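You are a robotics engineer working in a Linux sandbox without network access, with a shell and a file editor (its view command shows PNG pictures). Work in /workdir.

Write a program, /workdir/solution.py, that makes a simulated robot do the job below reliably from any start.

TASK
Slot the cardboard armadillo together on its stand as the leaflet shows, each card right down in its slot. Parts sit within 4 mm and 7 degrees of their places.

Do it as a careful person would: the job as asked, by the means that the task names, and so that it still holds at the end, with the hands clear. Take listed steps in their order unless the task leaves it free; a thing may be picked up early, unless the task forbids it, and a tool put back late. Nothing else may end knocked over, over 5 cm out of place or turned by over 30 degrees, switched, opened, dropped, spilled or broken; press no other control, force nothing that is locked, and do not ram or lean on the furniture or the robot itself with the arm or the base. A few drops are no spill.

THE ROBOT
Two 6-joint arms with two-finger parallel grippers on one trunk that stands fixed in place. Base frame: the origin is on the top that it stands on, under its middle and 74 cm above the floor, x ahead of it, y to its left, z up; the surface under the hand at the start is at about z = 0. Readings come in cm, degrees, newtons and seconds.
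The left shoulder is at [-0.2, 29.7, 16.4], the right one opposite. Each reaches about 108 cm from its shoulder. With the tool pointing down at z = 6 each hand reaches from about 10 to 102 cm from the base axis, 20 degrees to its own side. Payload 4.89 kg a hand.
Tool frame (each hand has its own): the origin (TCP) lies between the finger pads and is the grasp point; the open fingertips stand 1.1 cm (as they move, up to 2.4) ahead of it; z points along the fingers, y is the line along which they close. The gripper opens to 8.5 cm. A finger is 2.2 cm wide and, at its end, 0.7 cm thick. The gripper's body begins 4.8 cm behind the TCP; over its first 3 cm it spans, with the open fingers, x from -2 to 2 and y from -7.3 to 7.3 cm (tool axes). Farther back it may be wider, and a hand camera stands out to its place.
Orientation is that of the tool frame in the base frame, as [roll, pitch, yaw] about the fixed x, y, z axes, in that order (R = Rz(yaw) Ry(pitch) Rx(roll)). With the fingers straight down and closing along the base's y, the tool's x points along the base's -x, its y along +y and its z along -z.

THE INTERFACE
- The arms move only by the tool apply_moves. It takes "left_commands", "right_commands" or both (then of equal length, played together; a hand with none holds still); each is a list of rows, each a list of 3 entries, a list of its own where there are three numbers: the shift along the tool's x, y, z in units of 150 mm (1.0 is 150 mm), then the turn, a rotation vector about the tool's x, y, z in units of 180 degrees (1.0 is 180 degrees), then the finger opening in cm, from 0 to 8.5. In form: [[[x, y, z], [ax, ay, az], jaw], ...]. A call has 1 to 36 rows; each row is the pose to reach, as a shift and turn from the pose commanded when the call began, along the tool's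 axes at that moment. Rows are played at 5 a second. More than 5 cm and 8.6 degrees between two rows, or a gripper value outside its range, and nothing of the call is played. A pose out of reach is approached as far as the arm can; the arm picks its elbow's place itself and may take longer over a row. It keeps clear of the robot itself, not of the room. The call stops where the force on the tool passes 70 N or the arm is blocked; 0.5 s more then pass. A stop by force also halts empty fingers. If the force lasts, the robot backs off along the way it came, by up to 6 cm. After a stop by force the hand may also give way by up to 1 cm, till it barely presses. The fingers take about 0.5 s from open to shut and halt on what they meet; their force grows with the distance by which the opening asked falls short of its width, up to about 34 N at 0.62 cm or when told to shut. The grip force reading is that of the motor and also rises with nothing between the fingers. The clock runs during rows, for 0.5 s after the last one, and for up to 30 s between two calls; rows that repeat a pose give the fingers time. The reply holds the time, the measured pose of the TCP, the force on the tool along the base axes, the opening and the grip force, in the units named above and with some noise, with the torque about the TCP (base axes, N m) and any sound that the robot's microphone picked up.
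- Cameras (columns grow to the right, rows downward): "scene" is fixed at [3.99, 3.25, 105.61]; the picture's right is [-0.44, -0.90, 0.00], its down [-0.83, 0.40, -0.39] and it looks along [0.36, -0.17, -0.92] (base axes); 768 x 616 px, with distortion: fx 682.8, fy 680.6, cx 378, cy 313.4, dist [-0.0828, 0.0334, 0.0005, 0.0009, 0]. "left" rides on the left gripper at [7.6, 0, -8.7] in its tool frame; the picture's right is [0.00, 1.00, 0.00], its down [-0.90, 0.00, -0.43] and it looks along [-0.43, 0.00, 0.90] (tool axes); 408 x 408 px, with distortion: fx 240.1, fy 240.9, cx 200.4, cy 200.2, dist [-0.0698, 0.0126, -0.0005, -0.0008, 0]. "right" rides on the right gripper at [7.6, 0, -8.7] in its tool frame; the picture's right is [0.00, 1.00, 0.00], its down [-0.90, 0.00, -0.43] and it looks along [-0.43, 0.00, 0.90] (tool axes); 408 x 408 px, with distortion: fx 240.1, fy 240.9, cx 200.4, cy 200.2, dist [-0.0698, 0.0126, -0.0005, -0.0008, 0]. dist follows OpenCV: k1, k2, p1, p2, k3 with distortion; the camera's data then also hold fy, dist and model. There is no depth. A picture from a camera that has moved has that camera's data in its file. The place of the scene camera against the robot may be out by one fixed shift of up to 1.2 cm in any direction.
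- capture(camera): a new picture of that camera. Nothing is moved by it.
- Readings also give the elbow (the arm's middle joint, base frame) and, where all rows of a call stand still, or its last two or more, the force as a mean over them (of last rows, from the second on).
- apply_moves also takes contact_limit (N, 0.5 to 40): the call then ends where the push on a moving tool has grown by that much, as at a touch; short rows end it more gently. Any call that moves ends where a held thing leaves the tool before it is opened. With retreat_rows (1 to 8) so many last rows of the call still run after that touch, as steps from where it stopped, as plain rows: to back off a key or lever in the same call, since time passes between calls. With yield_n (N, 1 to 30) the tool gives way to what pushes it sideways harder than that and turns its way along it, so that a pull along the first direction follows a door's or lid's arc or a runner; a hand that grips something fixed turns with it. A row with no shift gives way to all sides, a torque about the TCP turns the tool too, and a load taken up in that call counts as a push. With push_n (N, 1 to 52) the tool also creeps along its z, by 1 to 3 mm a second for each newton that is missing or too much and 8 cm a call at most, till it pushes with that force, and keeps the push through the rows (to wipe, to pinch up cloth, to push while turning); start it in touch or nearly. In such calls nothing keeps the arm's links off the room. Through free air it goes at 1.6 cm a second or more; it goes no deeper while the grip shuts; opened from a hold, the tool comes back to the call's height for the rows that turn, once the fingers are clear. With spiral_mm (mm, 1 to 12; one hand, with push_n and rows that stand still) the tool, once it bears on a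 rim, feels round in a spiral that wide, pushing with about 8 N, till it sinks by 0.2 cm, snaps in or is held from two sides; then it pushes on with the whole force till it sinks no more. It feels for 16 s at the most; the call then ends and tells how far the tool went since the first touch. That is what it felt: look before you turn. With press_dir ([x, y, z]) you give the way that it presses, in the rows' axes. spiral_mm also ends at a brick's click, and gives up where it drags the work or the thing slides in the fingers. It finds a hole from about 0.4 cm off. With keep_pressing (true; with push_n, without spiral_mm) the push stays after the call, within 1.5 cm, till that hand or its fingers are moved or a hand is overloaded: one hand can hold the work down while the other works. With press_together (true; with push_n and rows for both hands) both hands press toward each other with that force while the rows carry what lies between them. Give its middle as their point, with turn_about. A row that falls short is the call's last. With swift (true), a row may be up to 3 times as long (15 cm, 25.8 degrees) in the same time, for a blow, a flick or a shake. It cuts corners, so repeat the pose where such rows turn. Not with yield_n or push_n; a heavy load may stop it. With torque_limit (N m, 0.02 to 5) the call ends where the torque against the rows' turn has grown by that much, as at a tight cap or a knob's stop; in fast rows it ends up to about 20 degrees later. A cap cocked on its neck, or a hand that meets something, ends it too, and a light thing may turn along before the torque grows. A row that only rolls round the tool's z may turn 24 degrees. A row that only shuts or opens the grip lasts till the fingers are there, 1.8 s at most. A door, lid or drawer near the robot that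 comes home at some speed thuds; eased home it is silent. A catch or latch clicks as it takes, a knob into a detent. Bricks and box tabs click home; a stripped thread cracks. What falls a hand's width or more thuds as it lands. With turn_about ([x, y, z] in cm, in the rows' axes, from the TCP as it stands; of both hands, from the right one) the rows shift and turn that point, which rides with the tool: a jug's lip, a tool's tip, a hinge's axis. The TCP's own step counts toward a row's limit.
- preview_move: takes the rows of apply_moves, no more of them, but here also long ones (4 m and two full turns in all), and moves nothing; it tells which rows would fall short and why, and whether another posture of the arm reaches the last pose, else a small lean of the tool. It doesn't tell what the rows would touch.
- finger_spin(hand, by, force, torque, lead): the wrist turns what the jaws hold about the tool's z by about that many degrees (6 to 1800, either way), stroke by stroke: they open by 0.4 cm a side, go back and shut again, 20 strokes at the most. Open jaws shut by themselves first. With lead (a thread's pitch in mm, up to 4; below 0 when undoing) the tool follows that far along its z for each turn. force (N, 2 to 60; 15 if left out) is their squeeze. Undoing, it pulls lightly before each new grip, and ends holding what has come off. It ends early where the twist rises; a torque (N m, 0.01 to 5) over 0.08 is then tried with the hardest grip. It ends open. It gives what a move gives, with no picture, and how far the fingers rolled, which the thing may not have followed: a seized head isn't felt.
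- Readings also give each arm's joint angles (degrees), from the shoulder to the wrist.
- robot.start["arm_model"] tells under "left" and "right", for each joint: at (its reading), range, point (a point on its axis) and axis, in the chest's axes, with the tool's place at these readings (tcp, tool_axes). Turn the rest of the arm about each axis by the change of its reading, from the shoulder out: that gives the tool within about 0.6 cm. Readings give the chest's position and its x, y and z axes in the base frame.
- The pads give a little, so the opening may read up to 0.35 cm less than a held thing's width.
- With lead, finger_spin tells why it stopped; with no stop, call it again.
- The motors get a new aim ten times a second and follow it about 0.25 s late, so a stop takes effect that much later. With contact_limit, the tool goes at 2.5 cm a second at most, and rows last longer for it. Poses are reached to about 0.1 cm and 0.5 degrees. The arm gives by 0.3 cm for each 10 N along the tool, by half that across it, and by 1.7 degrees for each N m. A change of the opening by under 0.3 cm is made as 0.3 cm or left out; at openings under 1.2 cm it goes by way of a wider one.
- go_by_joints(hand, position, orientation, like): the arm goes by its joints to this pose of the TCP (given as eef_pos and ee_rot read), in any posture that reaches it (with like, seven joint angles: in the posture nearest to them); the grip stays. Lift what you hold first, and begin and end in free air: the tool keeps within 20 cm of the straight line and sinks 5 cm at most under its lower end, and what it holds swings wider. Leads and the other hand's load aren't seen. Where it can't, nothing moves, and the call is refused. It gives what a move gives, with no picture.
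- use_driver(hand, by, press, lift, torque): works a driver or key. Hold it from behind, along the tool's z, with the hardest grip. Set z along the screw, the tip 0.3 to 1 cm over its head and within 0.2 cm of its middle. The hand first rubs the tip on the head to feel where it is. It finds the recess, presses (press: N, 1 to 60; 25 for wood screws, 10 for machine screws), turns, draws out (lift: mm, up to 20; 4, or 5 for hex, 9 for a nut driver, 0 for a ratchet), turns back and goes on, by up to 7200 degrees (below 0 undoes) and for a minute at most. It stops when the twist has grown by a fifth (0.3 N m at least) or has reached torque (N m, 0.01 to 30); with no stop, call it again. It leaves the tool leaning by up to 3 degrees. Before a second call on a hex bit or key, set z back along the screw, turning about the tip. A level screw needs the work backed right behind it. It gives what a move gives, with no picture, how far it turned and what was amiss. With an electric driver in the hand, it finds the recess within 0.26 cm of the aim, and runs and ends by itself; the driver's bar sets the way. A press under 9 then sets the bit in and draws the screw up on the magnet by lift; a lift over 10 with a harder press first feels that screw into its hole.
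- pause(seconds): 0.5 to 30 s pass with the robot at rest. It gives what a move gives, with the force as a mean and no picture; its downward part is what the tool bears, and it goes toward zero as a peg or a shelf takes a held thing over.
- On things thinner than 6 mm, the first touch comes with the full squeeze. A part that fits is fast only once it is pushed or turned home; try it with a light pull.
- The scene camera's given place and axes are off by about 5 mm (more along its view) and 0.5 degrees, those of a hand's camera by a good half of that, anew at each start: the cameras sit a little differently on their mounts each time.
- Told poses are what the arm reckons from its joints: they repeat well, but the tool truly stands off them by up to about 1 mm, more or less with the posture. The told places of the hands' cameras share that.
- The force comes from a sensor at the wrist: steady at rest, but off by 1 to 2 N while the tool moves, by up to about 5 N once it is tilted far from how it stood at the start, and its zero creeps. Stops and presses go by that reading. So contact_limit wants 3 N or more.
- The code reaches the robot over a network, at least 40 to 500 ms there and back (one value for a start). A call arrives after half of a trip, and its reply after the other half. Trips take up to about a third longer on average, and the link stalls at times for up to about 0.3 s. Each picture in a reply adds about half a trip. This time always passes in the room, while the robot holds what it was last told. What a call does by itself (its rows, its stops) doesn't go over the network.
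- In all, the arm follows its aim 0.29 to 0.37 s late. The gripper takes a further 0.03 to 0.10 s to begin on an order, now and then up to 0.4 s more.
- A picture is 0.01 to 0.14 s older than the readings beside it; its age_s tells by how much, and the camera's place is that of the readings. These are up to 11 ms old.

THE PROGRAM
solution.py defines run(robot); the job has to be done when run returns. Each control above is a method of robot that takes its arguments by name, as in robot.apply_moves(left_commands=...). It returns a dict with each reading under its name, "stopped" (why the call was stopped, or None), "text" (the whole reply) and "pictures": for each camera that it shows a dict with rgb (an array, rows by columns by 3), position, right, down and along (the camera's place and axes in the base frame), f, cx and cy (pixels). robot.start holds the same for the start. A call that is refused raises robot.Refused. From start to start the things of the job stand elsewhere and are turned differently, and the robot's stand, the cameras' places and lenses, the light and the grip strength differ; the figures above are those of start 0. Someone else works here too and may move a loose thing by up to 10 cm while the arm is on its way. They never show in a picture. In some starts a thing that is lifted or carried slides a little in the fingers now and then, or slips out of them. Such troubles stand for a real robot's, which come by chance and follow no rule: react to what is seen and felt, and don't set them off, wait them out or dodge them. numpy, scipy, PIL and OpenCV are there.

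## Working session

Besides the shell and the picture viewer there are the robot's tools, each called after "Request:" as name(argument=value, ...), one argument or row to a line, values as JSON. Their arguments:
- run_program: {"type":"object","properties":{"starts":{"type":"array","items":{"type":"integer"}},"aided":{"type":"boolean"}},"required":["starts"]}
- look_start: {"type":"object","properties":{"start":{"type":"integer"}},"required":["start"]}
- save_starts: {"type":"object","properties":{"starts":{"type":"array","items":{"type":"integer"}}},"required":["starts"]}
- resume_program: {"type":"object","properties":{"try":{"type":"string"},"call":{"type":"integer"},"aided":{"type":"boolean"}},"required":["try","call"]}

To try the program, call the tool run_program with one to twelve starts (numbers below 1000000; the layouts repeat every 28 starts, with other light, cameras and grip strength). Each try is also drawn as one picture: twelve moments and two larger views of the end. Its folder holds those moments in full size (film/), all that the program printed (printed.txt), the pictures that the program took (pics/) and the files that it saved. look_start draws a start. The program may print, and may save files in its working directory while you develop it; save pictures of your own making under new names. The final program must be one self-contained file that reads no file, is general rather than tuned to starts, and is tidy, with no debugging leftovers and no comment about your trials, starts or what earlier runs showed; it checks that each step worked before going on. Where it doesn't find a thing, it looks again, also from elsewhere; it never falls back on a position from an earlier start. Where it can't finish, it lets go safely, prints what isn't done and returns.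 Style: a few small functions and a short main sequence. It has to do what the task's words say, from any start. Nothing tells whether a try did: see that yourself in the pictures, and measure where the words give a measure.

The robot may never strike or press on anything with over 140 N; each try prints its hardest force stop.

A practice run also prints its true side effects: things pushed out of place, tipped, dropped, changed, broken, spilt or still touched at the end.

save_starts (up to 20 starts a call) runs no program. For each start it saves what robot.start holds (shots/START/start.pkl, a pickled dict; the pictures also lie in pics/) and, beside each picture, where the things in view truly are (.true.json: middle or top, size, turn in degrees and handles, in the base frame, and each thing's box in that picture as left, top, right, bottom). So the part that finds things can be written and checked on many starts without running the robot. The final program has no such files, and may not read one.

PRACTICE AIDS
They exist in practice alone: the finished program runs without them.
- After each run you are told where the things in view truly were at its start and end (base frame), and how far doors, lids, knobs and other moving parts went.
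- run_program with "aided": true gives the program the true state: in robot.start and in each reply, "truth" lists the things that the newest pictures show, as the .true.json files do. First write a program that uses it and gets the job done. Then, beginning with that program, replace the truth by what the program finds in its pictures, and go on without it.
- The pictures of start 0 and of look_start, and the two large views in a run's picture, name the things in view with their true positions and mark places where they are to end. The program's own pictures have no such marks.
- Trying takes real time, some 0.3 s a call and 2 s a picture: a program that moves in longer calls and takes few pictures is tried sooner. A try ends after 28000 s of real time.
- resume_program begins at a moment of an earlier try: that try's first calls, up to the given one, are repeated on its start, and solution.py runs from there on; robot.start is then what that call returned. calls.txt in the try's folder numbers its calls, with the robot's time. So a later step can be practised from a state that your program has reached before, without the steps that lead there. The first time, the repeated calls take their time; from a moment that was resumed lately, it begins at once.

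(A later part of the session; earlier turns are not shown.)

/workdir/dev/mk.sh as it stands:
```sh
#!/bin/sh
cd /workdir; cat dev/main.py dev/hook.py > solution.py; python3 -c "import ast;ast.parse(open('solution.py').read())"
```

```bash
cd /workdir; sh dev/mk.sh; cat dev/hook.py; cat dev/drop.py; cat dev/drep.py; cat dev/slides.py
```

```text
# ======== development hook (not part of the solution)
import pickle as _pk, traceback as _tb, builtins as _bi, sys as _sys
_LOG = []
_out = open('out.txt', 'w')
def print(*a, **k):
    _bi.print(*a, file=_out, flush=True); _LOG.append(('print', ' '.join(map(str, a))))
class _Tap:
    def __init__(s, r): s._r = r; s.start = r.start; s.Refused = r.Refused; _LOG.append(('start', r.start))
    def __getattr__(s, n):
        f = getattr(s._r, n)
        def g(**k):
            r = f(**k); fr = _sys._getframe(1); st = []
            while fr and len(st) < 9: st.append(fr.f_code.co_name); fr = fr.f_back
            _LOG.append(('call', n, k, r, st))
            if r.get('stopped') and 'contact_limit' not in k and 'push_n' not in k: print('   STOP', r['stopped'][:200])
            if n == 'apply_moves':
                extra = [l for l in r['text'].split('\n') if any(w in l for w in ('sound', 'reach', 'heard', 'left the', 'slip'))]
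                if extra: print('   NOTE', [x for x in st if x not in('play','<genexpr>','move')][0], extra[0][:220])
            return r
        return g
def _wrap(name):
    f = globals()[name]
    def g(views, shape, pose, *a, **k):
        r = f(views, shape, pose, *a, **k)
        for view in views: _LOG.append(('fit', name, _sys._getframe(1).f_code.co_name, view.pic, view.pose, (shape.points, shape.normals, shape.rims, shape.half), pose, r))
        return r
    globals()[name] = g
_wrap('refine')
_run = run
def run(robot):
    try: _run(_Tap(robot))
    except Exception: print(_tb.format_exc()[-1500:]); _bi.print('CRASH')
    finally: _pk.dump(_LOG, open('log.pkl', 'wb'))
_lf = locate_fallen
def _nm(s): return ([k for k, v in globals().items() if v is s] + [k for k, v in BASES.items() if v is s])[0]
def locate_fallen(views, shape, spot, things, rest):
    r = _lf(views, shape, spot, things, rest)
    _LOG.append(('fallen', _nm(shape), [(v.pic, v.pose) for v in views], spot, [(_nm(s), p) for s, p in things], rest, r, Hand.reading.get('truth')))
    return r


# ======== development: drops made on purpose, to practise the recovery
_DROP = dict(left=None, job=None, rng=None)
_play = Hand.play
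def _dropping_play(self, poses, **limits):
    D = _DROP
    if self.held is not None and self.jaw == 0 and D['left'] is not None and not limits and not any(_sys._getframe(k).f_code.co_name in ('go_home','lay_down','set_down') for k in range(1,5)):
        if D['left'] < len(poses):
            k = D['left']; D['left'] = None
            rows = self.rows(poses[:k + 2])
            for r in rows[self.name + '_commands'][k:]: r[2] = 1.6
            self.robot.apply_moves(**rows)
            Hand.reading = self.robot.apply_moves(**{self.name + '_commands': [[[0, 0, 0], [0, 0, 0], 0]] * 4})
            f = _sys._getframe(1); st = []
            while f: st.append(f.f_code.co_name); f = f.f_back
            print('DROP', [x for x in st if x in ('pick', 'inspect', 'find', 'insert', 'retrieve', 'regrip', 'fit')][0], self.pose[:3, 3].round(1))
            return _play(self, [self.pose])
        D['left'] -= len(poses)
    return _play(self, poses, **limits)
Hand.play = _dropping_play
_fit = Job.fit
def _dropping_fit(self, card):
    D = _DROP
    if D['rng'] is None: D['rng'] = np.random.default_rng(SEED + int(abs(Hand.reading['left_eef_pos'][0] + self.places['stand'][0, 3] + self.places['stand'][1, 3]) * 10) // 10)
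    first = card.shape in (LEG, BODY)
    D['left'] = int(D['rng'].integers(0, 42)) if D['rng'].random() < (P_FIRST if first else P_REST) else None
    _fit(self, card)
Job.fit = _dropping_fit
"""report of drops in a batch"""
import sys; sys.path.insert(0,'/workdir/dev')
from show import *
import re
for d in sorted(glob.glob(f'/workdir/runs/{sys.argv[1]}*'),key=lambda d:int(d.split('start')[1])):
    if len(sys.argv)>2 and d.split('start')[1] not in sys.argv[2:]: continue
    print('==',d[14:],end='')
    n=0; prev=None
    for e in pickle.load(open(d+'/log.pkl','rb')):
        if e[0]=='call':
            n+=1
            m=re.search(r'[^.\n]*leant on[^\n]*',e[3].get('text',''))
            if m: print(' <lean@%d %s>'%(n,m[0][-22:]),end='')
        if e[0]!='print': continue
        l=e[1]
        m=re.match(r'(.*) (left|right) lean (-?\d+)',l)
        if m and not any(x[0]=='print' for x in []) : pass
        if m: print('\n',''.join(w[0] for w in m[1].split()).upper()+m[2][0],'@%d'%n,end='')
        elif l.startswith('DROP'): print(' D:'+l.split()[1][:4],end='')
        elif l.startswith('  fallen'):
            v=[float(x) for x in re.findall(r'-?\d+\.?\d*',l)]; print(' F%.2f(%.0f,%.0f,%.1f t%d)'%tuple(v[:5]),end='')
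        elif l.startswith(('  plans','  touch')): print(' '+l.split()[0][0]+l.split()[1],end='')
        elif l.startswith('  pinched'): print(' P%s/%s'%tuple(l.split()[1:3]),end='')
        elif l.startswith('  held'):
            v=[float(x) for x in re.findall(r'-?\d+\.\d*',l)]
            if v[0]<0.65 or abs(v[1])>0.5 or abs(v[2])>0.5 or abs(v[3])>4: print(' H%s'%','.join(map(str,v)),end='')
        elif l.startswith('  press'): print(' ok' if abs(float(l.split()[1]))<0.3 else ' proud'+l.split()[1],end='')
        elif l.startswith('  seat'):
            z=float(re.search(r"\[(.*?)\]",l)[1].split()[2]); w=l.split("]")[1].split(); z=0 if len(w)>1 and z<max(0.3,float(w[0])+0.2) else z
            if abs(z)>0.3: print(' B%.1f'%z,end='')
        elif l.startswith('  spiral'): print(' S',end='')
        elif l.startswith(('  locate','  body','cal','   STOP')) or 'slipped' in l or 'left the tool' in l: pass
        elif l.startswith('   NOTE'): print(' <reach@%d>'%n if 'reach' in l else '',end='')
        else: print(' <'+(l.split(': ',1)[-1] if len(l)<200 else l)[-(34 if len(l)<200 else 200):]+'>',end='')
    print()
"""in-hand pose of carried cards from the truth; things that jump"""
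import sys; sys.path.insert(0,'/workdir/dev')
from show import *
def tool(r,h): return frame(r[h+'_eef_pos'],Rot.from_euler('xyz',r[h+'_ee_rot'],degrees=True).as_rotvec(degrees=True))
for d in sorted(glob.glob(f'/workdir/runs/{sys.argv[1]}*')):
    L=pickle.load(open(d+'/log.pkl','rb')); ref={}; n=0; last={}; out=[]
    for e in L:
        if e[0]!='call': continue
        n+=1; r=e[3]
        if e[1]!='apply_moves' or 'truth' not in r: continue
        for t in r['truth']:
            if t['name'] in('slotted stand','band board','body board','armadillo leaflet') :
                c=np.array(t['centre'][:2]+[t['yaw']/5]); 
                if t['name'] in last and norm(c-last[t['name']])>0.5: out.append('%d %s MOVED %s %s'%(n,t['name'],c-last[t['name']],[x for x in e[4] if x not in('play','<genexpr>','move')][:2]))
                last[t['name']]=c
        for h in('left','right'):
            if r[h+'_grasp_force']<10 or r[h+'_gripper_width']>0.9: ref.pop(h,None); continue
            T=tool(r,h); C=[(place(inv(T),np.array(t['centre'])),t) for t in r['truth'] if 'size' in t and min(t['size'])==0.5]
            C=[c for c in C if abs(c[0][1])<0.4 and abs(c[0][0])<5 and -1<c[0][2]<9]
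            if r[h+'_gripper_width']<0.3 and h in ref: out.append('%d %s LOST %s'%(n,ref.pop(h)[1],[x for x in e[4] if x not in('play','<genexpr>','move')][:2])); continue
            if not C or r[h+'_gripper_width']<0.3: continue
            p,t=C[0]
            if h in ref and ref[h][1]==t['name'] and norm(p-ref[h][0])>0.22: out.append('%d %s SLID %s t=%.0f %s'%(n,t['name'],p-ref[h][0],r['time'],[x for x in e[4] if x not in('play','<genexpr>','move')][:2]))
            ref[h]=p,t['name']
    print(d[14:],*out,sep='\n   ')
```

Request:
run_program(
  starts=[21,25,16,4,19,20,23,7],
  aided=true,
)

```text
start 21: the program ran to its end; ended at 838 s after 394 calls; force stops 0; side effects: none; picture: runs/033_start21/film.png
truly, at the start (base frame, cm): slotted stand middle [26.2, -8.8, 1.2], turned -81.0 degrees; leg card middle [32.9, 17.9, 4.0], turned -99.0 degrees; leg card middle [32.0, 12.4, 4.0], turned -99.0 degrees; small gold band middle [36.9, -26.4, 3.7], turned -92.0 degrees; small silver band middle [22.7, -30.6, 4.4], turned -92.0 degrees; large gold band middle [36.5, -36.0, 4.8], turned -92.0 degrees; large silver band middle [22.5, -35.4, 5.0], turned -92.0 degrees; large gold band middle [22.3, -40.2, 4.8], turned -92.0 degrees; small silver band middle [22.9, -25.8, 4.4], turned -92.0 degrees; small gold band middle [36.7, -31.2, 3.7], turned -92.0 degrees; ear card middle [21.1, 19.8, 3.9], turned -99.0 degrees; black tail ring middle [20.2, 14.4, 2.9], turned -99.0 degrees; long body card middle [27.9, 24.8, 4.3], turned 171.0 degrees; armadillo leaflet middle [56.0, -7.0, 13.3], turned -90.0 degrees; band board middle [29.6, -33.3, 1.0], turned -92.0 degrees; body board middle [27.0, 18.8, 1.0], turned -99.0 degrees
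truly, at the end (base frame, cm): slotted stand middle [26.2, -8.8, 1.2], turned -81.0 degrees; leg card middle [25.6, -4.9, 4.4], turned -81.0 degrees; leg card middle [26.9, -12.6, 4.4], turned -81.0 degrees; small gold band middle [25.0, -1.0, 8.7], turned -81.0 degrees; small silver band middle [27.2, -13.9, 9.1], turned -81.0 degrees; large gold band middle [26.7, -11.3, 9.3], turned -81.0 degrees; large silver band middle [26.3, -8.7, 9.3], turned -81.0 degrees; large gold band middle [25.9, -6.1, 9.3], turned -81.0 degrees; small silver band middle [25.5, -3.6, 9.1], turned -81.0 degrees; small gold band middle [27.6, -16.4, 8.7], turned -81.0 degrees; ear card middle [28.0, -19.0, 9.1], turned -83.0 degrees; black tail ring middle [24.6, 1.7, 7.5], turned -81.0 degrees; long body card middle [26.3, -8.6, 8.3], turned 99.0 degrees; red painting t-shirt middle [26.9, 53.7, 3.2], its own corners (two of the hem, then the upper outer ends) [[26.4, 61.6, 0.1], [27.4, 54.4, 0.1], [17.1, 48.8, 0.1], [34.6, 59.2, 0.1]], the middle of its top edge [24.7, 45.4, 0.5], 21% lying open; band board middle [29.6, -33.3, 1.0], turned -92.0 degrees; yellow duster middle [19.2, -67.8, 1.5], its own corners [[28.6, -74.1, 0.1], [25.9, -59.0, 2.0], [9.4, -63.0, 0.1], [16.9, -78.4, 0.1]], 30% lying open

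start 25: the program ran to its end; ended at 1028 s after 443 calls; force stops 0; side effects: none; picture: runs/033_start25/film.png
truly, at the start (base frame, cm): slotted stand middle [29.6, -6.6, 1.2], turned -140.0 degrees; leg card middle [33.8, 19.7, 4.0], turned -95.0 degrees; leg card middle [33.4, 14.2, 4.0], turned -95.0 degrees; small gold band middle [35.6, -24.9, 3.7], turned -83.0 degrees; small silver band middle [22.3, -31.5, 4.4], turned -83.0 degrees; large gold band middle [36.8, -34.4, 4.8], turned -83.0 degrees; large silver band middle [22.9, -36.2, 5.0], turned -83.0 degrees; large gold band middle [23.5, -41.0, 4.8], turned -83.0 degrees; small silver band middle [21.7, -26.7, 4.4], turned -83.0 degrees; small gold band middle [36.2, -29.7, 3.7], turned -83.0 degrees; ear card middle [21.9, 20.7, 3.9], turned -95.0 degrees; black tail ring middle [21.4, 15.2, 2.9], turned -95.0 degrees; long body card middle [28.2, 26.2, 4.3], turned 175.0 degrees; armadillo leaflet middle [56.0, -7.0, 13.3], turned -90.0 degrees; band board middle [29.6, -33.0, 1.0], turned -83.0 degrees; body board middle [27.8, 20.2, 1.0], turned -95.0 degrees
truly, at the end (base frame, cm): slotted stand middle [29.5, -6.6, 1.2], turned -140.0 degrees; leg card middle [26.5, -9.1, 4.4], turned -140.0 degrees; leg card middle [32.5, -4.1, 4.4], turned -140.0 degrees; small gold band middle [35.5, -1.5, 8.7], turned -140.0 degrees; small silver band middle [25.5, -9.9, 9.1], turned -140.0 degrees; large gold band middle [31.5, -4.9, 9.3], turned -140.0 degrees; large silver band middle [29.5, -6.5, 9.3], turned -140.0 degrees; large gold band middle [27.5, -8.2, 9.3], turned -140.0 degrees; small silver band middle [33.5, -3.2, 9.1], turned -140.0 degrees; small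 gold band middle [23.5, -11.5, 8.7], turned -140.0 degrees; ear card middle [37.6, 0.2, 9.1], turned -140.0 degrees; black tail ring middle [21.4, -13.3, 7.5], turned 39.0 degrees; long body card middle [29.5, -6.6, 8.3], turned -140.0 degrees; red painting t-shirt middle [26.9, 53.7, 3.2], its own corners (two of the hem, then the upper outer ends) [[26.4, 61.6, 0.1], [27.4, 54.4, 0.1], [17.1, 48.8, 0.1], [34.6, 59.2, 0.1]], the middle of its top edge [24.7, 45.4, 0.5], 21% lying open; band board middle [29.6, -32.9, 1.0], turned -83.0 degrees; yellow duster middle [19.2, -67.8, 1.5], its own corners [[28.6, -74.1, 0.1], [25.9, -59.0, 2.0], [9.4, -63.0, 0.1], [16.9, -78.4, 0.1]], 30% lying open

start 16: the program ran to its end; ended at 835 s after 396 calls; force stops 0; side effects: none; picture: runs/033_start16/film.png
truly, at the start (base frame, cm): slotted stand middle [29.5, 0.8, 1.2], turned -163.0 degrees; leg card middle [34.0, 20.0, 4.0], turned -90.0 degrees; leg card middle [34.0, 14.5, 4.0], turned -90.0 degrees; small gold band middle [34.7, -27.9, 3.7], turned -88.0 degrees; small silver band middle [20.9, -33.2, 4.4], turned -88.0 degrees; large gold band middle [35.0, -37.5, 4.8], turned -88.0 degrees; large silver band middle [21.0, -38.0, 5.0], turned -88.0 degrees; large gold band middle [21.2, -42.8, 4.8], turned -88.0 degrees; small silver band middle [20.7, -28.4, 4.4], turned -88.0 degrees; small gold band middle [34.9, -32.7, 3.7], turned -88.0 degrees; ear card middle [22.0, 20.0, 3.9], turned -90.0 degrees; black tail ring middle [22.0, 14.5, 2.9], turned -90.0 degrees; long body card middle [27.9, 26.0, 4.3], turned 180.0 degrees; armadillo leaflet middle [55.1, -7.8, 13.3], turned -91.0 degrees; band board middle [27.9, -35.3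, 1.0], turned -88.0 degrees
truly, at the end (base frame, cm): slotted stand middle [29.5, 0.8, 1.2], turned -163.0 degrees; leg card middle [33.3, 2.0, 4.4], turned -163.0 degrees; small gold band middle [37.0, 3.2, 8.7], turned -163.0 degrees; small silver band middle [24.5, -0.6, 9.1], turned 17.0 degrees; large gold band middle [32.0, 1.7, 9.3], turned 17.0 degrees; large silver band middle [29.5, 0.9, 9.3], turned 17.0 degrees; large gold band middle [27.0, 0.1, 9.3], turned 17.0 degrees; small silver band middle [34.5, 2.4, 9.1], turned -163.0 degrees; small gold band middle [22.0, -1.4, 8.7], turned 17.0 degrees; ear card middle [39.5, 4.0, 9.1], turned -169.0 degrees; black tail ring middle [19.4, -2.2, 7.5], turned 17.0 degrees; long body card middle [29.4, 0.9, 8.3], turned -163.0 degrees; red painting t-shirt middle [26.9, 53.7, 3.2], its own corners (two of the hem, then the upper outer ends) [[26.4, 61.6, 0.1], [27.4, 54.4, 0.1], [17.1, 48.8, 0.1], [34.6, 59.2, 0.1]], the middle of its top edge [24.7, 45.4, 0.5], 21% lying open; band board middle [27.9, -35.2, 1.0], turned -88.0 degrees; yellow duster middle [19.2, -67.8, 1.5], its own corners [[28.6, -74.1, 0.1], [25.9, -59.1, 2.0], [9.4, -63.0, 0.1], [16.9, -78.4, 0.1]], 30% lying open

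start 4: the program ran to its end; ended at 938 s after 406 calls; force stops 0; side effects: none; picture: runs/033_start4/film.png
truly, at the start (base frame, cm): slotted stand middle [29.6, -2.1, 1.2], turned 96.0 degrees; leg card middle [34.0, 20.0, 4.0], turned -90.0 degrees; leg card middle [34.0, 14.5, 4.0], turned -90.0 degrees; small gold band middle [35.0, -25.5, 3.7], turned -81.0 degrees; large gold band middle [36.5, -35.0, 4.8], turned -81.0 degrees; large silver band middle [22.7, -37.1, 5.0], turned -81.0 degrees; small silver band middle [21.2, -27.6, 4.4], turned -81.0 degrees; small gold band middle [35.7, -30.2, 3.7], turned -81.0 degrees; ear card middle [22.0, 20.0, 3.9], turned -90.0 degrees; black tail ring middle [22.0, 14.5, 2.9], turned -90.0 degrees; long body card middle [27.9, 26.0, 4.3], turned -180.0 degrees; armadillo leaflet middle [56.4, -8.3, 13.3], turned -89.0 degrees; band board middle [29.2, -33.7, 1.0], turned -81.0 degrees; body board middle [28.0, 20.0, 1.0], turned -90.0 degrees
truly, at the end (base frame, cm): slotted stand middle [29.6, -2.1, 1.2], turned 96.0 degrees; large gold band middle [29.4, 0.6, 9.3], turned -84.0 degrees; small gold band middle [30.4, -9.8, 8.7], turned -84.0 degrees; ear card middle [30.7, -12.4, 9.1], turned -84.0 degrees; long body card middle [29.6, -1.9, 8.3], turned 96.0 degrees; band board middle [29.2, -33.6, 1.0], turned -81.0 degrees; yellow duster middle [19.2, -67.8, 1.5], its own corners [[28.6, -74.1, 0.1], [25.9, -59.0, 2.0], [9.4, -63.0, 0.1], [16.9, -78.4, 0.1]], 30% lying open

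start 19: the program ran to its end; ended at 967 s after 408 calls; force stops 0; side effects: none; picture: runs/033_start19/film.png
truly, at the start (base frame, cm): slotted stand middle [29.5, -4.2, 1.2], turned 161.0 degrees; leg card middle [39.0, 25.0, 4.0], turned -90.0 degrees; leg card middle [39.0, 19.5, 4.0], turned -90.0 degrees; small gold band middle [40.2, -22.3, 3.7], turned -93.0 degrees; small silver band middle [25.9, -26.3, 4.4], turned -93.0 degrees; large gold band middle [39.6, -31.9, 4.8], turned -93.0 degrees; large silver band middle [25.6, -31.1, 5.0], turned -93.0 degrees; large gold band middle [25.3, -35.9, 4.8], turned -93.0 degrees; small silver band middle [26.2, -21.5, 4.4], turned -93.0 degrees; small gold band middle [39.9, -27.1, 3.7], turned -93.0 degrees; ear card middle [27.0, 25.0, 3.9], turned -90.0 degrees; black tail ring middle [27.0, 19.5, 2.9], turned -90.0 degrees; long body card middle [32.9, 31.0, 4.3], turned -180.0 degrees; armadillo leaflet middle [61.0, -2.0, 13.3], turned -90.0 degrees; body board middle [33.0, 25.0, 1.0], turned -90.0 degrees; band board middle [32.7, -29.1, 1.0], turned -93.0 degrees
truly, at the end (base frame, cm): slotted stand middle [29.5, -4.2, 1.2], turned 161.0 degrees; leg card middle [25.8, -3.0, 4.4], turned 161.0 degrees; small gold band middle [22.1, -1.7, 8.7], turned 161.0 degrees; small silver band middle [34.5, -5.8, 9.2], turned -19.0 degrees; large gold band middle [32.0, -5.0, 9.3], turned -19.0 degrees; large silver band middle [29.5, -4.2, 9.3], turned -19.0 degrees; large gold band middle [27.1, -3.4, 9.3], turned -19.0 degrees; small silver band middle [24.6, -2.5, 9.1], turned 161.0 degrees; small gold band middle [36.9, -6.7, 8.7], turned -19.0 degrees; ear card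 middle [39.5, -7.5, 9.1], turned -23.0 degrees; black tail ring middle [19.6, -0.8, 7.5], turned 161.0 degrees; long body card middle [29.4, -4.2, 8.3], turned 161.0 degrees; red painting t-shirt middle [31.9, 58.7, 3.2], its own corners (two of the hem, then the upper outer ends) [[31.4, 66.6, 0.1], [32.4, 59.4, 0.1], [22.1, 53.8, 0.1], [39.6, 64.2, 0.1]], the middle of its top edge [29.7, 50.4, 0.5], 21% lying open; yellow duster middle [24.2, -62.8, 1.5], its own corners [[33.6, -69.1, 0.1], [30.9, -54.0, 2.0], [14.4, -58.0, 0.1], [21.9, -73.4, 0.1]], 30% lying open; band board middle [32.7, -29.1, 1.0], turned -93.0 degrees; body board middle [33.0, 24.9, 1.0], turned -90.0 degrees

start 20: the program ran to its end; ended at 862 s after 395 calls; force stops 0; side effects: none; picture: runs/033_start20/film.png
truly, at the start (base frame, cm): slotted stand middle [33.7, 2.5, 1.2], turned -158.0 degrees; leg card middle [38.2, 26.5, 4.0], turned -99.0 degrees; leg card middle [37.3, 21.0, 4.0], turned -99.0 degrees; small gold band middle [40.3, -17.7, 3.7], turned -89.0 degrees; small silver band middle [26.4, -22.9, 4.4], turned -89.0 degrees; large gold band middle [40.5, -27.3, 4.8], turned -89.0 degrees; large silver band middle [26.5, -27.7, 5.0], turned -89.0 degrees; large gold band middle [26.6, -32.5, 4.8], turned -89.0 degrees; small silver band middle [26.3, -18.1, 4.4], turned -89.0 degrees; small gold band middle [40.4, -22.5, 3.7], turned -89.0 degrees; ear card middle [26.3, 28.3, 3.9], turned -99.0 degrees; black tail ring middle [25.5, 22.9, 2.9], turned -99.0 degrees; long body card middle [33.1, 33.3, 4.3], turned 171.0 degrees; armadillo leaflet middle [61.0, 4.1, 13.3], turned -90.0 degrees; band board middle [33.5, -25.1, 1.0], turned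 -89.0 degrees; body board middle [32.2, 27.4, 1.0], turned -99.0 degrees
truly, at the end (base frame, cm): slotted stand middle [33.7, 2.4, 1.2], turned -158.0 degrees; leg card middle [37.4, 4.0, 4.4], turned -158.0 degrees; small gold band middle [41.0, 5.5, 8.7], turned -157.0 degrees; small silver band middle [29.0, 0.6, 9.1], turned 22.0 degrees; large gold band middle [36.1, 3.5, 9.3], turned 23.0 degrees; large silver band middle [33.8, 2.5, 9.3], turned 22.0 degrees; large gold band middle [31.3, 1.5, 9.3], turned 23.0 degrees; small silver band middle [38.5, 4.5, 9.1], turned -158.0 degrees; small gold band middle [26.5, -0.4, 8.7], turned 22.0 degrees; ear card middle [43.4, 6.5, 9.1], turned -158.0 degrees; black tail ring middle [24.1, -1.4, 7.5], turned 22.0 degrees; long body card middle [33.7, 2.5, 8.3], turned -158.0 degrees; red painting t-shirt middle [31.9, 63.7, 3.2], its own corners (two of the hem, then the upper outer ends) [[31.4, 71.6, 0.1], [32.4, 64.4, 0.1], [22.1, 58.8, 0.1], [39.6, 69.2, 0.1]], the middle of its top edge [29.7, 55.4, 0.5], 21% lying open; yellow duster middle [24.2, -57.8, 1.5], its own corners [[33.6, -64.1, 0.1], [30.9, -49.0, 2.0], [14.4, -53.0, 0.1], [21.9, -68.4, 0.1]], 30% lying open; body board middle [32.2, 27.3, 1.0], turned -99.0 degrees; band board middle [33.5, -25.2, 1.0], turned -88.0 degrees

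start 23: the program ran to its end; ended at 885 s after 405 calls; force stops 0; side effects: none; picture: runs/033_start23/film.png
truly, at the start (base frame, cm): slotted stand middle [38.6, 0.7, 1.2], turned 99.0 degrees; leg card middle [39.0, 25.0, 4.0], turned -90.0 degrees; leg card middle [39.0, 19.5, 4.0], turned -90.0 degrees; small gold band middle [40.8, -21.2, 3.7], turned -87.0 degrees; small silver band middle [27.1, -26.7, 4.4], turned -87.0 degrees; large gold band middle [41.4, -30.8, 4.8], turned -87.0 degrees; large silver band middle [27.4, -31.5, 5.0], turned -87.0 degrees; large gold band middle [27.6, -36.3, 4.8], turned -87.0 degrees; small silver band middle [26.8, -22.0, 4.4], turned -87.0 degrees; small gold band middle [41.1, -26.0, 3.7], turned -87.0 degrees; ear card middle [27.0, 25.0, 3.9], turned -90.0 degrees; black tail ring middle [27.0, 19.5, 2.9], turned -90.0 degrees; long body card middle [32.9, 31.0, 4.3], turned -180.0 degrees; armadillo leaflet middle [61.0, -2.0, 13.3], turned -90.0 degrees; body board middle [33.0, 25.0, 1.0], turned -90.0 degrees; band board middle [34.2, -28.8, 1.0], turned -87.0 degrees
truly, at the end (base frame, cm): slotted stand middle [38.6, 0.7, 1.2], turned 99.0 degrees; leg card middle [38.0, 4.6, 4.4], turned -81.0 degrees; leg card middle [39.2, -3.1, 4.4], turned -81.0 degrees; small gold band middle [37.4, 8.5, 8.7], turned -80.0 degrees; small silver band middle [39.4, -4.4, 9.1], turned -80.0 degrees; large gold band middle [39.0, -1.8, 9.3], turned -81.0 degrees; large silver band middle [38.6, 0.8, 9.3], turned -81.0 degrees; large gold band middle [38.2, 3.4, 9.3], turned -80.0 degrees; small silver band middle [37.8, 5.9, 9.1], turned -81.0 degrees; small gold band middle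 [39.9, -6.9, 8.7], turned -81.0 degrees; ear card middle [40.3, -9.6, 9.1], turned -81.0 degrees; black tail ring middle [37.0, 11.2, 7.5], turned -80.0 degrees; long body card middle [38.6, 0.9, 8.3], turned 99.0 degrees; red painting t-shirt middle [31.9, 58.7, 3.2], its own corners (two of the hem, then the upper outer ends) [[31.4, 66.6, 0.1], [32.4, 59.4, 0.1], [22.1, 53.8, 0.1], [39.6, 64.2, 0.1]], the middle of its top edge [29.7, 50.4, 0.5], 21% lying open; yellow duster middle [24.2, -62.8, 1.5], its own corners [[33.6, -69.1, 0.1], [30.9, -54.0, 2.0], [14.4, -58.0, 0.1], [21.9, -73.4, 0.1]], 30% lying open; band board middle [34.2, -28.6, 1.0], turned -87.0 degrees

start 7: the program ran to its end; ended at 945 s after 427 calls; force stops 0; side effects: none; picture: runs/033_start7/film.png
truly, at the start (base frame, cm): slotted stand middle [35.9, 2.1, 1.2], turned -174.0 degrees; leg card middle [38.7, 23.4, 4.0], turned -92.0 degrees; leg card middle [38.5, 17.9, 4.0], turned -92.0 degrees; small gold band middle [40.5, -24.3, 3.7], turned -95.0 degrees; small silver band middle [26.1, -27.8, 4.4], turned -95.0 degrees; large gold band middle [39.7, -33.9, 4.8], turned -95.0 degrees; large silver band middle [25.7, -32.6, 5.0], turned -95.0 degrees; large gold band middle [25.3, -37.4, 4.8], turned -95.0 degrees; small silver band middle [26.6, -23.1, 4.4], turned -95.0 degrees; small gold band middle [40.1, -29.1, 3.7], turned -95.0 degrees; ear card middle [26.7, 23.8, 3.9], turned -92.0 degrees; black tail ring middle [26.6, 18.3, 2.9], turned -92.0 degrees; long body card middle [32.8, 29.6, 4.3], turned 178.0 degrees; armadillo leaflet middle [60.2, 2.3, 13.3], turned -91.0 degrees; band board middle [32.9, -30.9, 1.0], turned -95.0 degrees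; body board middle [32.7, 23.6, 1.0], turned -92.0 degrees
truly, at the end (base frame, cm): slotted stand middle [35.9, 2.2, 1.2], turned -174.0 degrees; leg card middle [39.8, 2.5, 4.4], turned -174.0 degrees; small gold band middle [43.7, 2.9, 8.7], turned 4.0 degrees; small silver band middle [30.8, 1.6, 9.1], turned 5.0 degrees; large gold band middle [38.6, 2.4, 9.3], turned 6.0 degrees; large silver band middle [36.0, 2.1, 9.3], turned 6.0 degrees; large gold band middle [33.4, 1.9, 9.3], turned 5.0 degrees; small silver band middle [41.1, 2.7, 9.2], turned -174.0 degrees; small gold band middle [28.2, 1.4, 8.7], turned 6.0 degrees; ear card middle [46.4, 3.2, 9.1], turned -174.0 degrees; black tail ring middle [25.5, 1.1, 7.5], turned 6.0 degrees; long body card middle [35.9, 2.1, 8.3], turned -174.0 degrees; red painting t-shirt middle [31.9, 58.7, 3.2], its own corners (two of the hem, then the upper outer ends) [[31.4, 66.6, 0.1], [32.4, 59.4, 0.1], [22.1, 53.8, 0.1], [39.6, 64.2, 0.1]], the middle of its top edge [29.7, 50.4, 0.5], 21% lying open; yellow duster middle [24.2, -62.8, 1.5], its own corners [[33.6, -69.1, 0.1], [30.9, -54.0, 2.0], [14.4, -58.0, 0.1], [21.9, -73.4, 0.1]], 30% lying open; band board middle [32.9, -31.0, 1.0], turned -95.0 degrees; body board middle [32.7, 23.6, 1.0], turned -92.0 degrees
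```

```bash
cd /workdir; python3 dev/drep.py 033 | grep -v "^ [A-Z]*[lr] @[0-9]* ok$"; python3 dev/slides.py 033; cat dev/jump.py dev/seatdbg.py
```

```text
== 033_start4
 BCl @99 B0.5 ok
 FSSBl @208 H0.97,0.04,-1.06,-1.0 <bad bite> <  lay [ 20.8 -15.8] -45> ok
 TRl @346 B0.8 ok
== 033_start7
 FLCl @47 H0.71,0.17,-1.41,0.8 ok
 BCl @99 H0.44,-0.43,0.02,-0.1 ok
 FSGBl @272 F0.86(34,10,1.7 t28) p1020:7rEH t-0.14 P6.14/6.21 ok
 TRr @369 B0.8 ok
 ECl @400 H0.9,0.05,-1.34,0.1 ok
== 033_start16
 TRr @338 B1.0 ok
== 033_start19
 FLCl @47 F0.84(39,20,3.9 t89) p227:0lF H0.87,0.07,-0.62,-0.3 ok
== 033_start20
 FSSBl @205 B1.0 ok
 TRr @331 B0.9 B0.9 B0.9 B0.9 ok
== 033_start21
== 033_start23
 SSSBr @235 F0.89(27,-27,3.6 t90) p302:0rF ok
== 033_start25
 SLCl @73 B0.4 ok
 BCl @99 H0.8,0.32,-2.9,0.3 <bad bite> <  lay [19.9 -3.1] 45> ok
 TRr @347 F0.84(28,12,0.8 t0) F0.94(28,12,0.8 t0) p1464:7lEH t-0.07 P4.26/4.36 B0.7 ok
033_start16
033_start19
   52 leg card LOST ['lift', 'pick']
   67 leg card SLID [-0.14 -0.01  0.8 ] t=147 ['draw_out', 'retrieve']
   180 large gold band SLID [0.06 0.02 0.35] t=412 ['find', 'insert']
   230 small silver band SLID [-0.01 -0.05  0.41] t=524 ['inspect', 'advance']
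   353 black tail ring SLID [-0.04 -0.07  0.41] t=828 ['lift', 'pick']
033_start20
   343 black tail ring SLID [-0.18  0.01  1.01] t=746 ['reach', 'insert']
033_start21
033_start23
   182 large gold band SLID [-0.02  0.08  0.34] t=368 ['lift', 'pick']
   239 small silver band LOST ['lift', 'pick']
   258 small silver band SLID [-0.08  0.01  0.51] t=548 ['inspect', 'advance']
   293 small gold band SLID [-0.02 -0.09  0.68] t=633 ['find', 'insert']
033_start25
   88 leg card SLID [ 0.05 -0.01  0.41] t=178 ['push_down', 'lower']
   103 long body card SLID [-0.2   0.02  2.99] t=209 ['lift', 'pick']
   109 long body card SLID [-0.05 -0.01  0.34] t=229 ['reach', 'set_down']
   115 long body card SLID [-0.06  0.02  0.53] t=241 ['lift', 'regrip']
   148 large silver band SLID [ 0.17 -0.16 -0.01] t=320 ['find', 'insert']
   353 black tail ring LOST ['inspect', 'advance']
   395 black tail ring SLID [ 0.13 -0.05  0.58] t=915 ['find', 'insert']
033_start4
   109 long body card SLID [-0.   -0.04  0.54] t=236 ['find', 'insert']
   185 large gold band SLID [-0.11  0.    0.51] t=400 ['inspect', 'advance']
   213 small silver band SLID [-0.37  0.05  0.53] t=463 ['lift', 'pick']
   214 small silver band SLID [-0.13  0.    0.54] t=467 ['inspect', 'advance']
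   264 small silver band SLID [-0.1  -0.    0.63] t=592 ['reach', 'insert']
033_start7
   51 leg card SLID [-0.21  0.    1.36] t=87 ['lift', 'pick']
   282 small gold band LOST ['find', 'insert']
   404 ear card SLID [-0.02  0.04  1.41] t=887 ['lift', 'pick']
"""jump.py RUN from to : things whose truth changes between calls"""
import sys; sys.path.insert(0,'/workdir/dev')
from show import *
L=pickle.load(open(f'/workdir/runs/{sys.argv[1]}/log.pkl','rb')); n=0; last=[]
for e in L:
    on=int(sys.argv[2])<=n<=int(sys.argv[3])
    if e[0]=='print' and on and not e[1].startswith(('  locate','   NOTE')): print('     |',e[1][:110])
    if e[0]!='call': continue
    n+=1; r=e[3]
    if 'truth' not in r or e[1]!='apply_moves': continue
    ch=[t for t in r['truth'] if 'tilt' in t and t['name'] in [u['name'] for u in last] and not any(u['name']==t['name'] and norm(np.subtract(u['centre'],t['centre']))<0.25 for u in last)]
    last=r['truth']
    h=[k for k in e[2] if 'commands' in k][0].split('_')[0]
    if on: print(n,[x for x in e[4] if x not in('play','<genexpr>','move','_dropping_play')][0],h[0],np.round(r[h+'_eef_pos'],1),r[h+'_gripper_width'],*[(t['name'][:10],*t['centre'],t['tilt']) for t in ch][:4],'STOP' if r.get('stopped') else '')
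"""seatdbg.py RUN 'name' from to : card against the body, by truth"""
import sys; sys.path.insert(0,'/workdir/dev')
from show import *
L=pickle.load(open(f'/workdir/runs/{sys.argv[1]}/log.pkl','rb')); n=0
for e in L:
    on=int(sys.argv[3])<=n<=int(sys.argv[4])
    if e[0]=='print' and on: print('    |',e[1][:100])
    if e[0]!='call': continue
    n+=1; r=e[3]
    if not on or e[1]!='apply_moves': continue
    B=[t for t in r['truth'] if 'body card' in t['name']]; S=[t for t in r['truth'] if 'stand' in t['name']]; h=[k for k in e[2] if 'commands' in k][0].split('_')[0]
    if not B: continue
    F=frame(B[0]['centre'],(0,0,B[0]['yaw']))
    print(n,[x for x in e[4] if x not in('play','<genexpr>','move')][0],h[0],'F',(np.array(r[h+'_contact_force'])@F[:3,:3]).round(0),'body',B[0]['centre'],B[0]['yaw'],B[0]['tilt'],'stand',[t['centre'][:2] for t in S],[(place(inv(F),np.array(t['centre'])).round(2),t['tilt'],(t['yaw']-B[0]['yaw']+90)%180-90) for t in r['truth'] if sys.argv[2] in t['name']])
```

```bash
cd /workdir; python3 dev/seatdbg.py 033_start16 'ear' 378 396; python3 dev/seatdbg.py 033_start19 'ear' 392 408
```

```text
    |   held share 0.91 [0.14 0.11] -0.4
379 find l F [ 0. -0.  0.] body [29.4, 0.8, 8.3] -163.0 0 stand [[29.5, 0.8]] [(array([-0.08,  3.16, 15.6 ]), 0, 0.0)]
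    |   locate 172 score 0.36 share 0.62 [0.02 0.05] -0.22
381 reach l F [-0. -0.  1.] body [29.4, 0.8, 8.3] -163.0 0 stand [[29.5, 0.8]] [(array([-10.5 ,  -0.14,   9.9 ]), 0, 0.0)]
382 reach r F [-1.  0.  1.] body [29.4, 0.8, 8.3] -163.0 0 stand [[29.5, 0.8]] [(array([-10.5 ,  -0.14,   9.9 ]), 0, 0.0)]
383 close_on r F [-1. -0.  0.] body [29.4, 0.8, 8.3] -163.0 0 stand [[29.5, 0.8]] [(array([-10.5 ,  -0.14,   9.9 ]), 0, 0.0)]
384 grip r F [-1.  0.  0.] body [29.4, 0.9, 8.3] -163.0 0 stand [[29.5, 0.8]] [(array([-10.47,  -0.04,   9.9 ]), 0, 0.0)]
    |   body share 0.79 [-0.   0.1] -0.01
386 lower l F [ 0. -0. -0.] body [29.4, 0.9, 8.3] -163.0 0 stand [[29.5, 0.8]] [(array([-10.47,  -0.04,   4.1 ]), 0, 0.0)]
387 push_down l F [-2.  0.  2.] body [29.3, 0.9, 8.3] -163.0 0 stand [[29.5, 0.8]] [(array([-10.57,  -0.01,   1.5 ]), 0, 0.0)]
    |   seat [0.01 0.08 0.73] 0.69 False
388 grip l F [ 0. -0.  0.] body [29.4, 0.9, 8.3] -163.0 0 stand [[29.5, 0.8]] [(array([-10.57,  -0.01,   0.8 ]), 1, 0.0)]
389 press l F [ 0. -0. -0.] body [29.4, 0.9, 8.3] -163.0 0 stand [[29.5, 0.8]] [(array([-10.57,  -0.01,   0.8 ]), 0, 0.0)]
390 press l F [-0. -0.  1.] body [29.4, 0.9, 8.3] -163.0 0 stand [[29.5, 0.8]] [(array([-10.57,  -0.01,   0.8 ]), 0, 0.0)]
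391 push_down l F [ 0. -0.  2.] body [29.4, 0.9, 8.3] -163.0 0 stand [[29.5, 0.8]] [(array([-10.66,   0.02,   0.7 ]), 0, 0.0)]
    |   press 0.10 True
392 press l F [ 0. -0.  1.] body [29.4, 0.9, 8.3] -163.0 0 stand [[29.5, 0.8]] [(array([-10.66,   0.02,   0.7 ]), 0, 0.0)]
393 grip l F [ 1. -1.  0.] body [29.4, 0.9, 8.3] -163.0 0 stand [[29.5, 0.8]] [(array([-10.66,   0.02,   0.8 ]), 0, -6.0)]
394 go_home l F [-0.  0. -0.] body [29.4, 0.9, 8.3] -163.0 0 stand [[29.5, 0.8]] [(array([-10.66,   0.02,   0.8 ]), 0, -6.0)]
395 grip r F [-0. -0.  0.] body [29.4, 0.9, 8.3] -163.0 0 stand [[29.5, 0.8]] [(array([-10.57,  -0.01,   0.8 ]), 0, -6.0)]
396 go_home r F [-1. -1. -0.] body [29.4, 0.9, 8.3] -163.0 0 stand [[29.5, 0.8]] [(array([-10.57,  -0.01,   0.8 ]), 0, -6.0)]
    |   locate 172 score 0.36 share 0.63 [-0.06  0.06] 0.26
393 reach r F [0. 1. 0.] body [29.4, -4.3, 8.3] 161.0 0 stand [[29.5, -4.3]] [(array([-10.53,  -0.14,   9.9 ]), 0, 0.0)]
394 reach l F [-0. -0. -0.] body [29.4, -4.3, 8.3] 161.0 0 stand [[29.5, -4.3]] [(array([-10.53,  -0.14,   9.9 ]), 0, 0.0)]
395 close_on l F [-0. -1.  0.] body [29.4, -4.3, 8.3] 161.0 0 stand [[29.5, -4.3]] [(array([-10.53,  -0.14,   9.9 ]), 0, 0.0)]
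396 grip l F [-1. -0.  1.] body [29.4, -4.2, 8.3] 161.0 0 stand [[29.5, -4.3]] [(array([-10.56,  -0.04,   9.9 ]), 0, 0.0)]
    |   body share 0.79 [-0.    0.05] 0.36
398 lower r F [-0. -0.  0.] body [29.5, -4.1, 8.3] 161.0 0 stand [[29.5, -4.3]] [(array([-10.59,   0.05,   4.  ]), 0, 1.0)]
399 push_down r F [-3.  1.  2.] body [29.4, -4.1, 8.3] 161.0 0 stand [[29.5, -4.3]] [(array([-10.56,  -0.04,   1.4 ]), 0, 1.0)]
    |   seat [ 0.   -0.    0.68] 0.64 False
400 grip r F [0. 1. 1.] body [29.5, -4.1, 8.3] 161.0 0 stand [[29.5, -4.3]] [(array([-10.56,  -0.04,   0.8 ]), 0, -1.0)]
401 press r F [-0.  0. -1.] body [29.5, -4.1, 8.3] 161.0 0 stand [[29.5, -4.3]] [(array([-10.56,  -0.04,   0.8 ]), 0, -1.0)]
402 press r F [-0.  1.  0.] body [29.5, -4.1, 8.3] 161.0 0 stand [[29.5, -4.3]] [(array([-10.56,  -0.04,   0.8 ]), 0, -1.0)]
403 push_down r F [-1.  1.  2.] body [29.5, -4.1, 8.3] 161.0 1 stand [[29.5, -4.3]] [(array([-10.56,  -0.04,   0.7 ]), 1, 0.0)]
    |   press 0.12 True
404 press r F [-0.  1.  1.] body [29.5, -4.2, 8.3] 161.0 0 stand [[29.5, -4.3]] [(array([-10.53,  -0.14,   0.7 ]), 1, 0.0)]
405 grip r F [-0.  1.  0.] body [29.5, -4.2, 8.3] 161.0 0 stand [[29.5, -4.3]] [(array([-10.53,  -0.14,   0.7 ]), 0, -3.0)]
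406 go_home r F [0. 1. 0.] body [29.5, -4.2, 8.3] 161.0 0 stand [[29.5, -4.2]] [(array([-10.53,  -0.14,   0.7 ]), 0, -3.0)]
407 grip l F [-1.  0. -0.] body [29.4, -4.2, 8.3] 161.0 0 stand [[29.5, -4.2]] [(array([-10.62,  -0.17,   0.8 ]), 0, -4.0)]
408 go_home l F [0. 0. 0.] body [29.4, -4.2, 8.3] 161.0 0 stand [[29.5, -4.2]] [(array([-10.62,  -0.17,   0.8 ]), 0, -4.0)]
```

View /workdir/runs/033_start4/film.png

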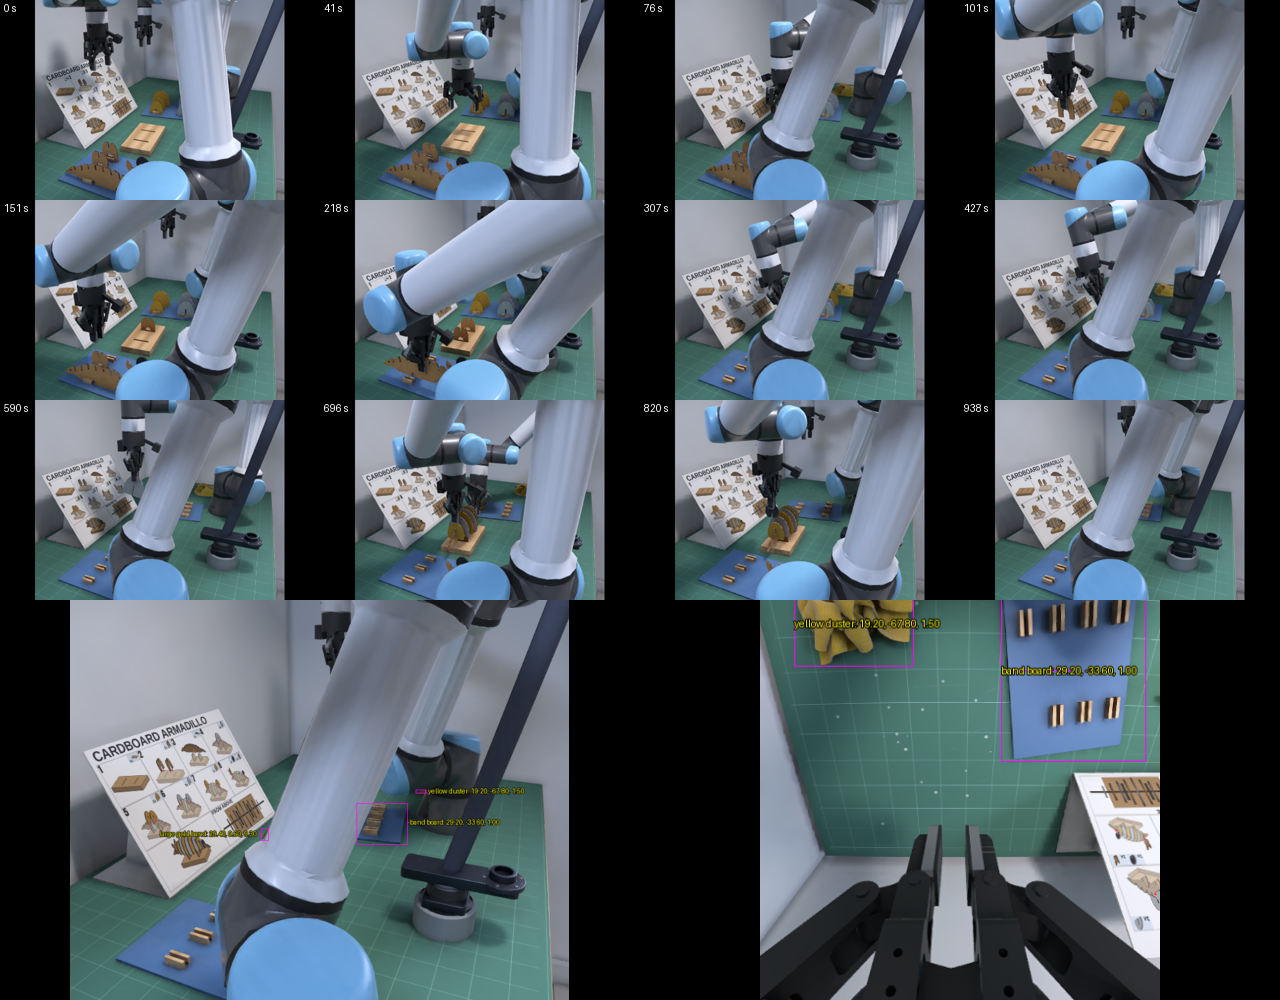

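```bash
cd /workdir; cat dev/res_head.py; ls dev; python3 dev/seatdbg.py 033_start20 'tail' 340 362 | cut -c1-220
```

```text
def rel(tag):
    r=Hand.reading; T=r['truth']; h=H.name
    B=[t for t in T if 'body card' in t['name']]; S=[t for t in T if 'stand' in t['name']]
    if not B: print(tag,'no body'); return
    F=frame(B[0]['centre'],(0,0,B[0]['yaw']))
    C=min([t for t in T if 'band' in t['name'] and 'board' not in t['name']],key=lambda t:norm(np.subtract(t['centre'],place(H.pose,np.array([2,0,2])))))
    print(tag,'z%.2f'%H.pose[2,3],'F',(np.array(r[h+'_contact_force'])@H.pose[:3,:3]).round(0),'body',B[0]['centre'],B[0]['yaw'],B[0]['tilt'],'stand',[(t['centre'],t['tilt']) for t in S],place(inv(F),np.array(C['centre'])).round(2),C['tilt'],'STOP'*bool(r['stopped']))
arm.py
avg.py
base.py
drep.py
drop.py
fall.py
hook.py
joints.py
jump.py
layouts.py
main.py
main_v1.py
main_v2.py
main_v3.py
main_v4.py
mask.py
mk.sh
mkcase.py
mkd.sh
mont.py
rep.py
res_head.py
seatdbg.py
see.py
show.py
slides.py
t_band.py
t_cal.py
t_cal2.py
t_cal3.py
t_cmd.py
t_col.py
t_edge.py
t_fall.py
t_flat.py
t_leg.py
t_likely.py
t_loc.py
t_park.py
t_pinch.py
t_slid.py
t_slid2.py
t_st2.py
t_stand.py
t_survey.py
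track.py
vis.py
    |   held share 0.68 [0.2  0.05] -0.0
341 find r F [ 0.  0. -1.] body [33.7, 2.3, 8.3] -158.0 0 stand [[33.7, 2.4]] [(array([-0.03, -3.55, 14.6 ]), 15, 0.0)]
    |   locate 172 score 0.40 share 0.67 [ 0.01 -0.03] 0.06
343 reach r F [ 0. -0. -1.] body [33.7, 2.3, 8.3] -158.0 0 stand [[33.7, 2.4]] [(array([10.27,  0.06,  7.9 ]), 0, 0.0)]
344 reach l F [-0. -1.  1.] body [33.7, 2.3, 8.3] -158.0 0 stand [[33.7, 2.4]] [(array([10.27,  0.06,  7.9 ]), 0, 0.0)]
345 close_on l F [-0. -1.  1.] body [33.7, 2.3, 8.3] -158.0 0 stand [[33.7, 2.4]] [(array([10.27,  0.06,  7.9 ]), 0, 0.0)]
346 grip l F [ 0. -1.  1.] body [33.7, 2.4, 8.3] -158.0 0 stand [[33.7, 2.4]] [(array([10.31,  0.15,  7.9 ]), 0, 0.0)]
    |   body share 0.90 [0.   0.02] 0.12
348 lower r F [ 1. -1.  1.] body [33.7, 2.4, 8.3] -158.0 0 stand [[33.7, 2.4]] [(array([10.4 ,  0.11,  1.4 ]), 0, 0.0)]
349 push_down r F [ 1.  1. 10.] body [33.7, 2.4, 8.3] -158.0 1 stand [[33.7, 2.4]] [(array([10.36,  0.02, -0.9 ]), 0, 0.0)]
    |   seat [ 0.02 -0.03  0.94] 0.63 False
350 lower r F [-1. -0.  3.] body [33.7, 2.3, 8.3] -158.0 0 stand [[33.7, 2.4]] [(array([10.36,  0.02, -0.8 ]), 0, 1.0)]
351 push_down r F [-1.  1. 11.] body [33.7, 2.4, 8.3] -158.0 0 stand [[33.7, 2.4]] [(array([10.4 ,  0.11, -0.9 ]), 1, 0.0)]
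    |   seat [0.   0.04 0.94] 0.63 False
352 lower r F [1. 0. 6.] body [33.7, 2.4, 8.3] -158.0 0 stand [[33.7, 2.4]] [(array([10.4 ,  0.11, -0.9 ]), 0, 0.0)]
353 push_down r F [ 3.  1. 13.] body [33.8, 2.4, 8.3] -158.0 1 stand [[33.7, 2.4]] [(array([10.36,  0.02, -0.9 ]), 1, 0.0)]
    |   seat [ 0.03 -0.08  0.94] 0.63 False
354 lower r F [-0.  2.  8.] body [33.7, 2.4, 8.3] -158.0 0 stand [[33.7, 2.4]] [(array([10.32, -0.07, -0.9 ]), 0, 0.0)]
355 push_down r F [ 0.  4. 15.] body [33.7, 2.5, 8.3] -158.0 1 stand [[33.7, 2.4]] [(array([10.32, -0.07, -0.9 ]), 0, 0.0)]
    |   seat [ 0.24 -0.07  0.93] 0.63 False
356 grip r F [-0.  0. -2.] body [33.7, 2.4, 8.3] -158.0 0 stand [[33.7, 2.4]] [(array([10.32, -0.07, -0.8 ]), 1, 0.0)]
357 press r F [ 0.  0. -2.] body [33.7, 2.4, 8.3] -158.0 0 stand [[33.7, 2.4]] [(array([10.36,  0.02, -0.8 ]), 1, 0.0)]
358 press r F [-0.  0. -1.] body [33.7, 2.4, 8.3] -158.0 0 stand [[33.7, 2.4]] [(array([10.36,  0.02, -0.8 ]), 1, 0.0)]
359 push_down r F [1. 0. 7.] body [33.8, 2.4, 8.3] -158.0 0 stand [[33.7, 2.4]] [(array([10.45, -0.02, -0.9 ]), 1, 0.0)]
    |   press -0.21 False
360 press r F [1. 1. 3.] body [33.7, 2.4, 8.3] -158.0 0 stand [[33.7, 2.4]] [(array([10.36,  0.02, -0.9 ]), 1, 0.0)]
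361 grip r F [ 0.  0. -1.] body [33.7, 2.4, 8.3] -158.0 0 stand [[33.7, 2.4]] [(array([10.36,  0.02, -0.8 ]), 4, 0.0)]
362 go_home r F [ 1. -0. -1.] body [33.7, 2.4, 8.3] -158.0 0 stand [[33.7, 2.4]] [(array([10.36,  0.02, -0.8 ]), 4, 0.0)]
363 grip l F [-0. -0.  1.] body [33.7, 2.4, 8.3] -158.0 0 stand [[33.7, 2.4]] [(array([10.36,  0.02, -0.8 ]), 4, 0.0)]
```

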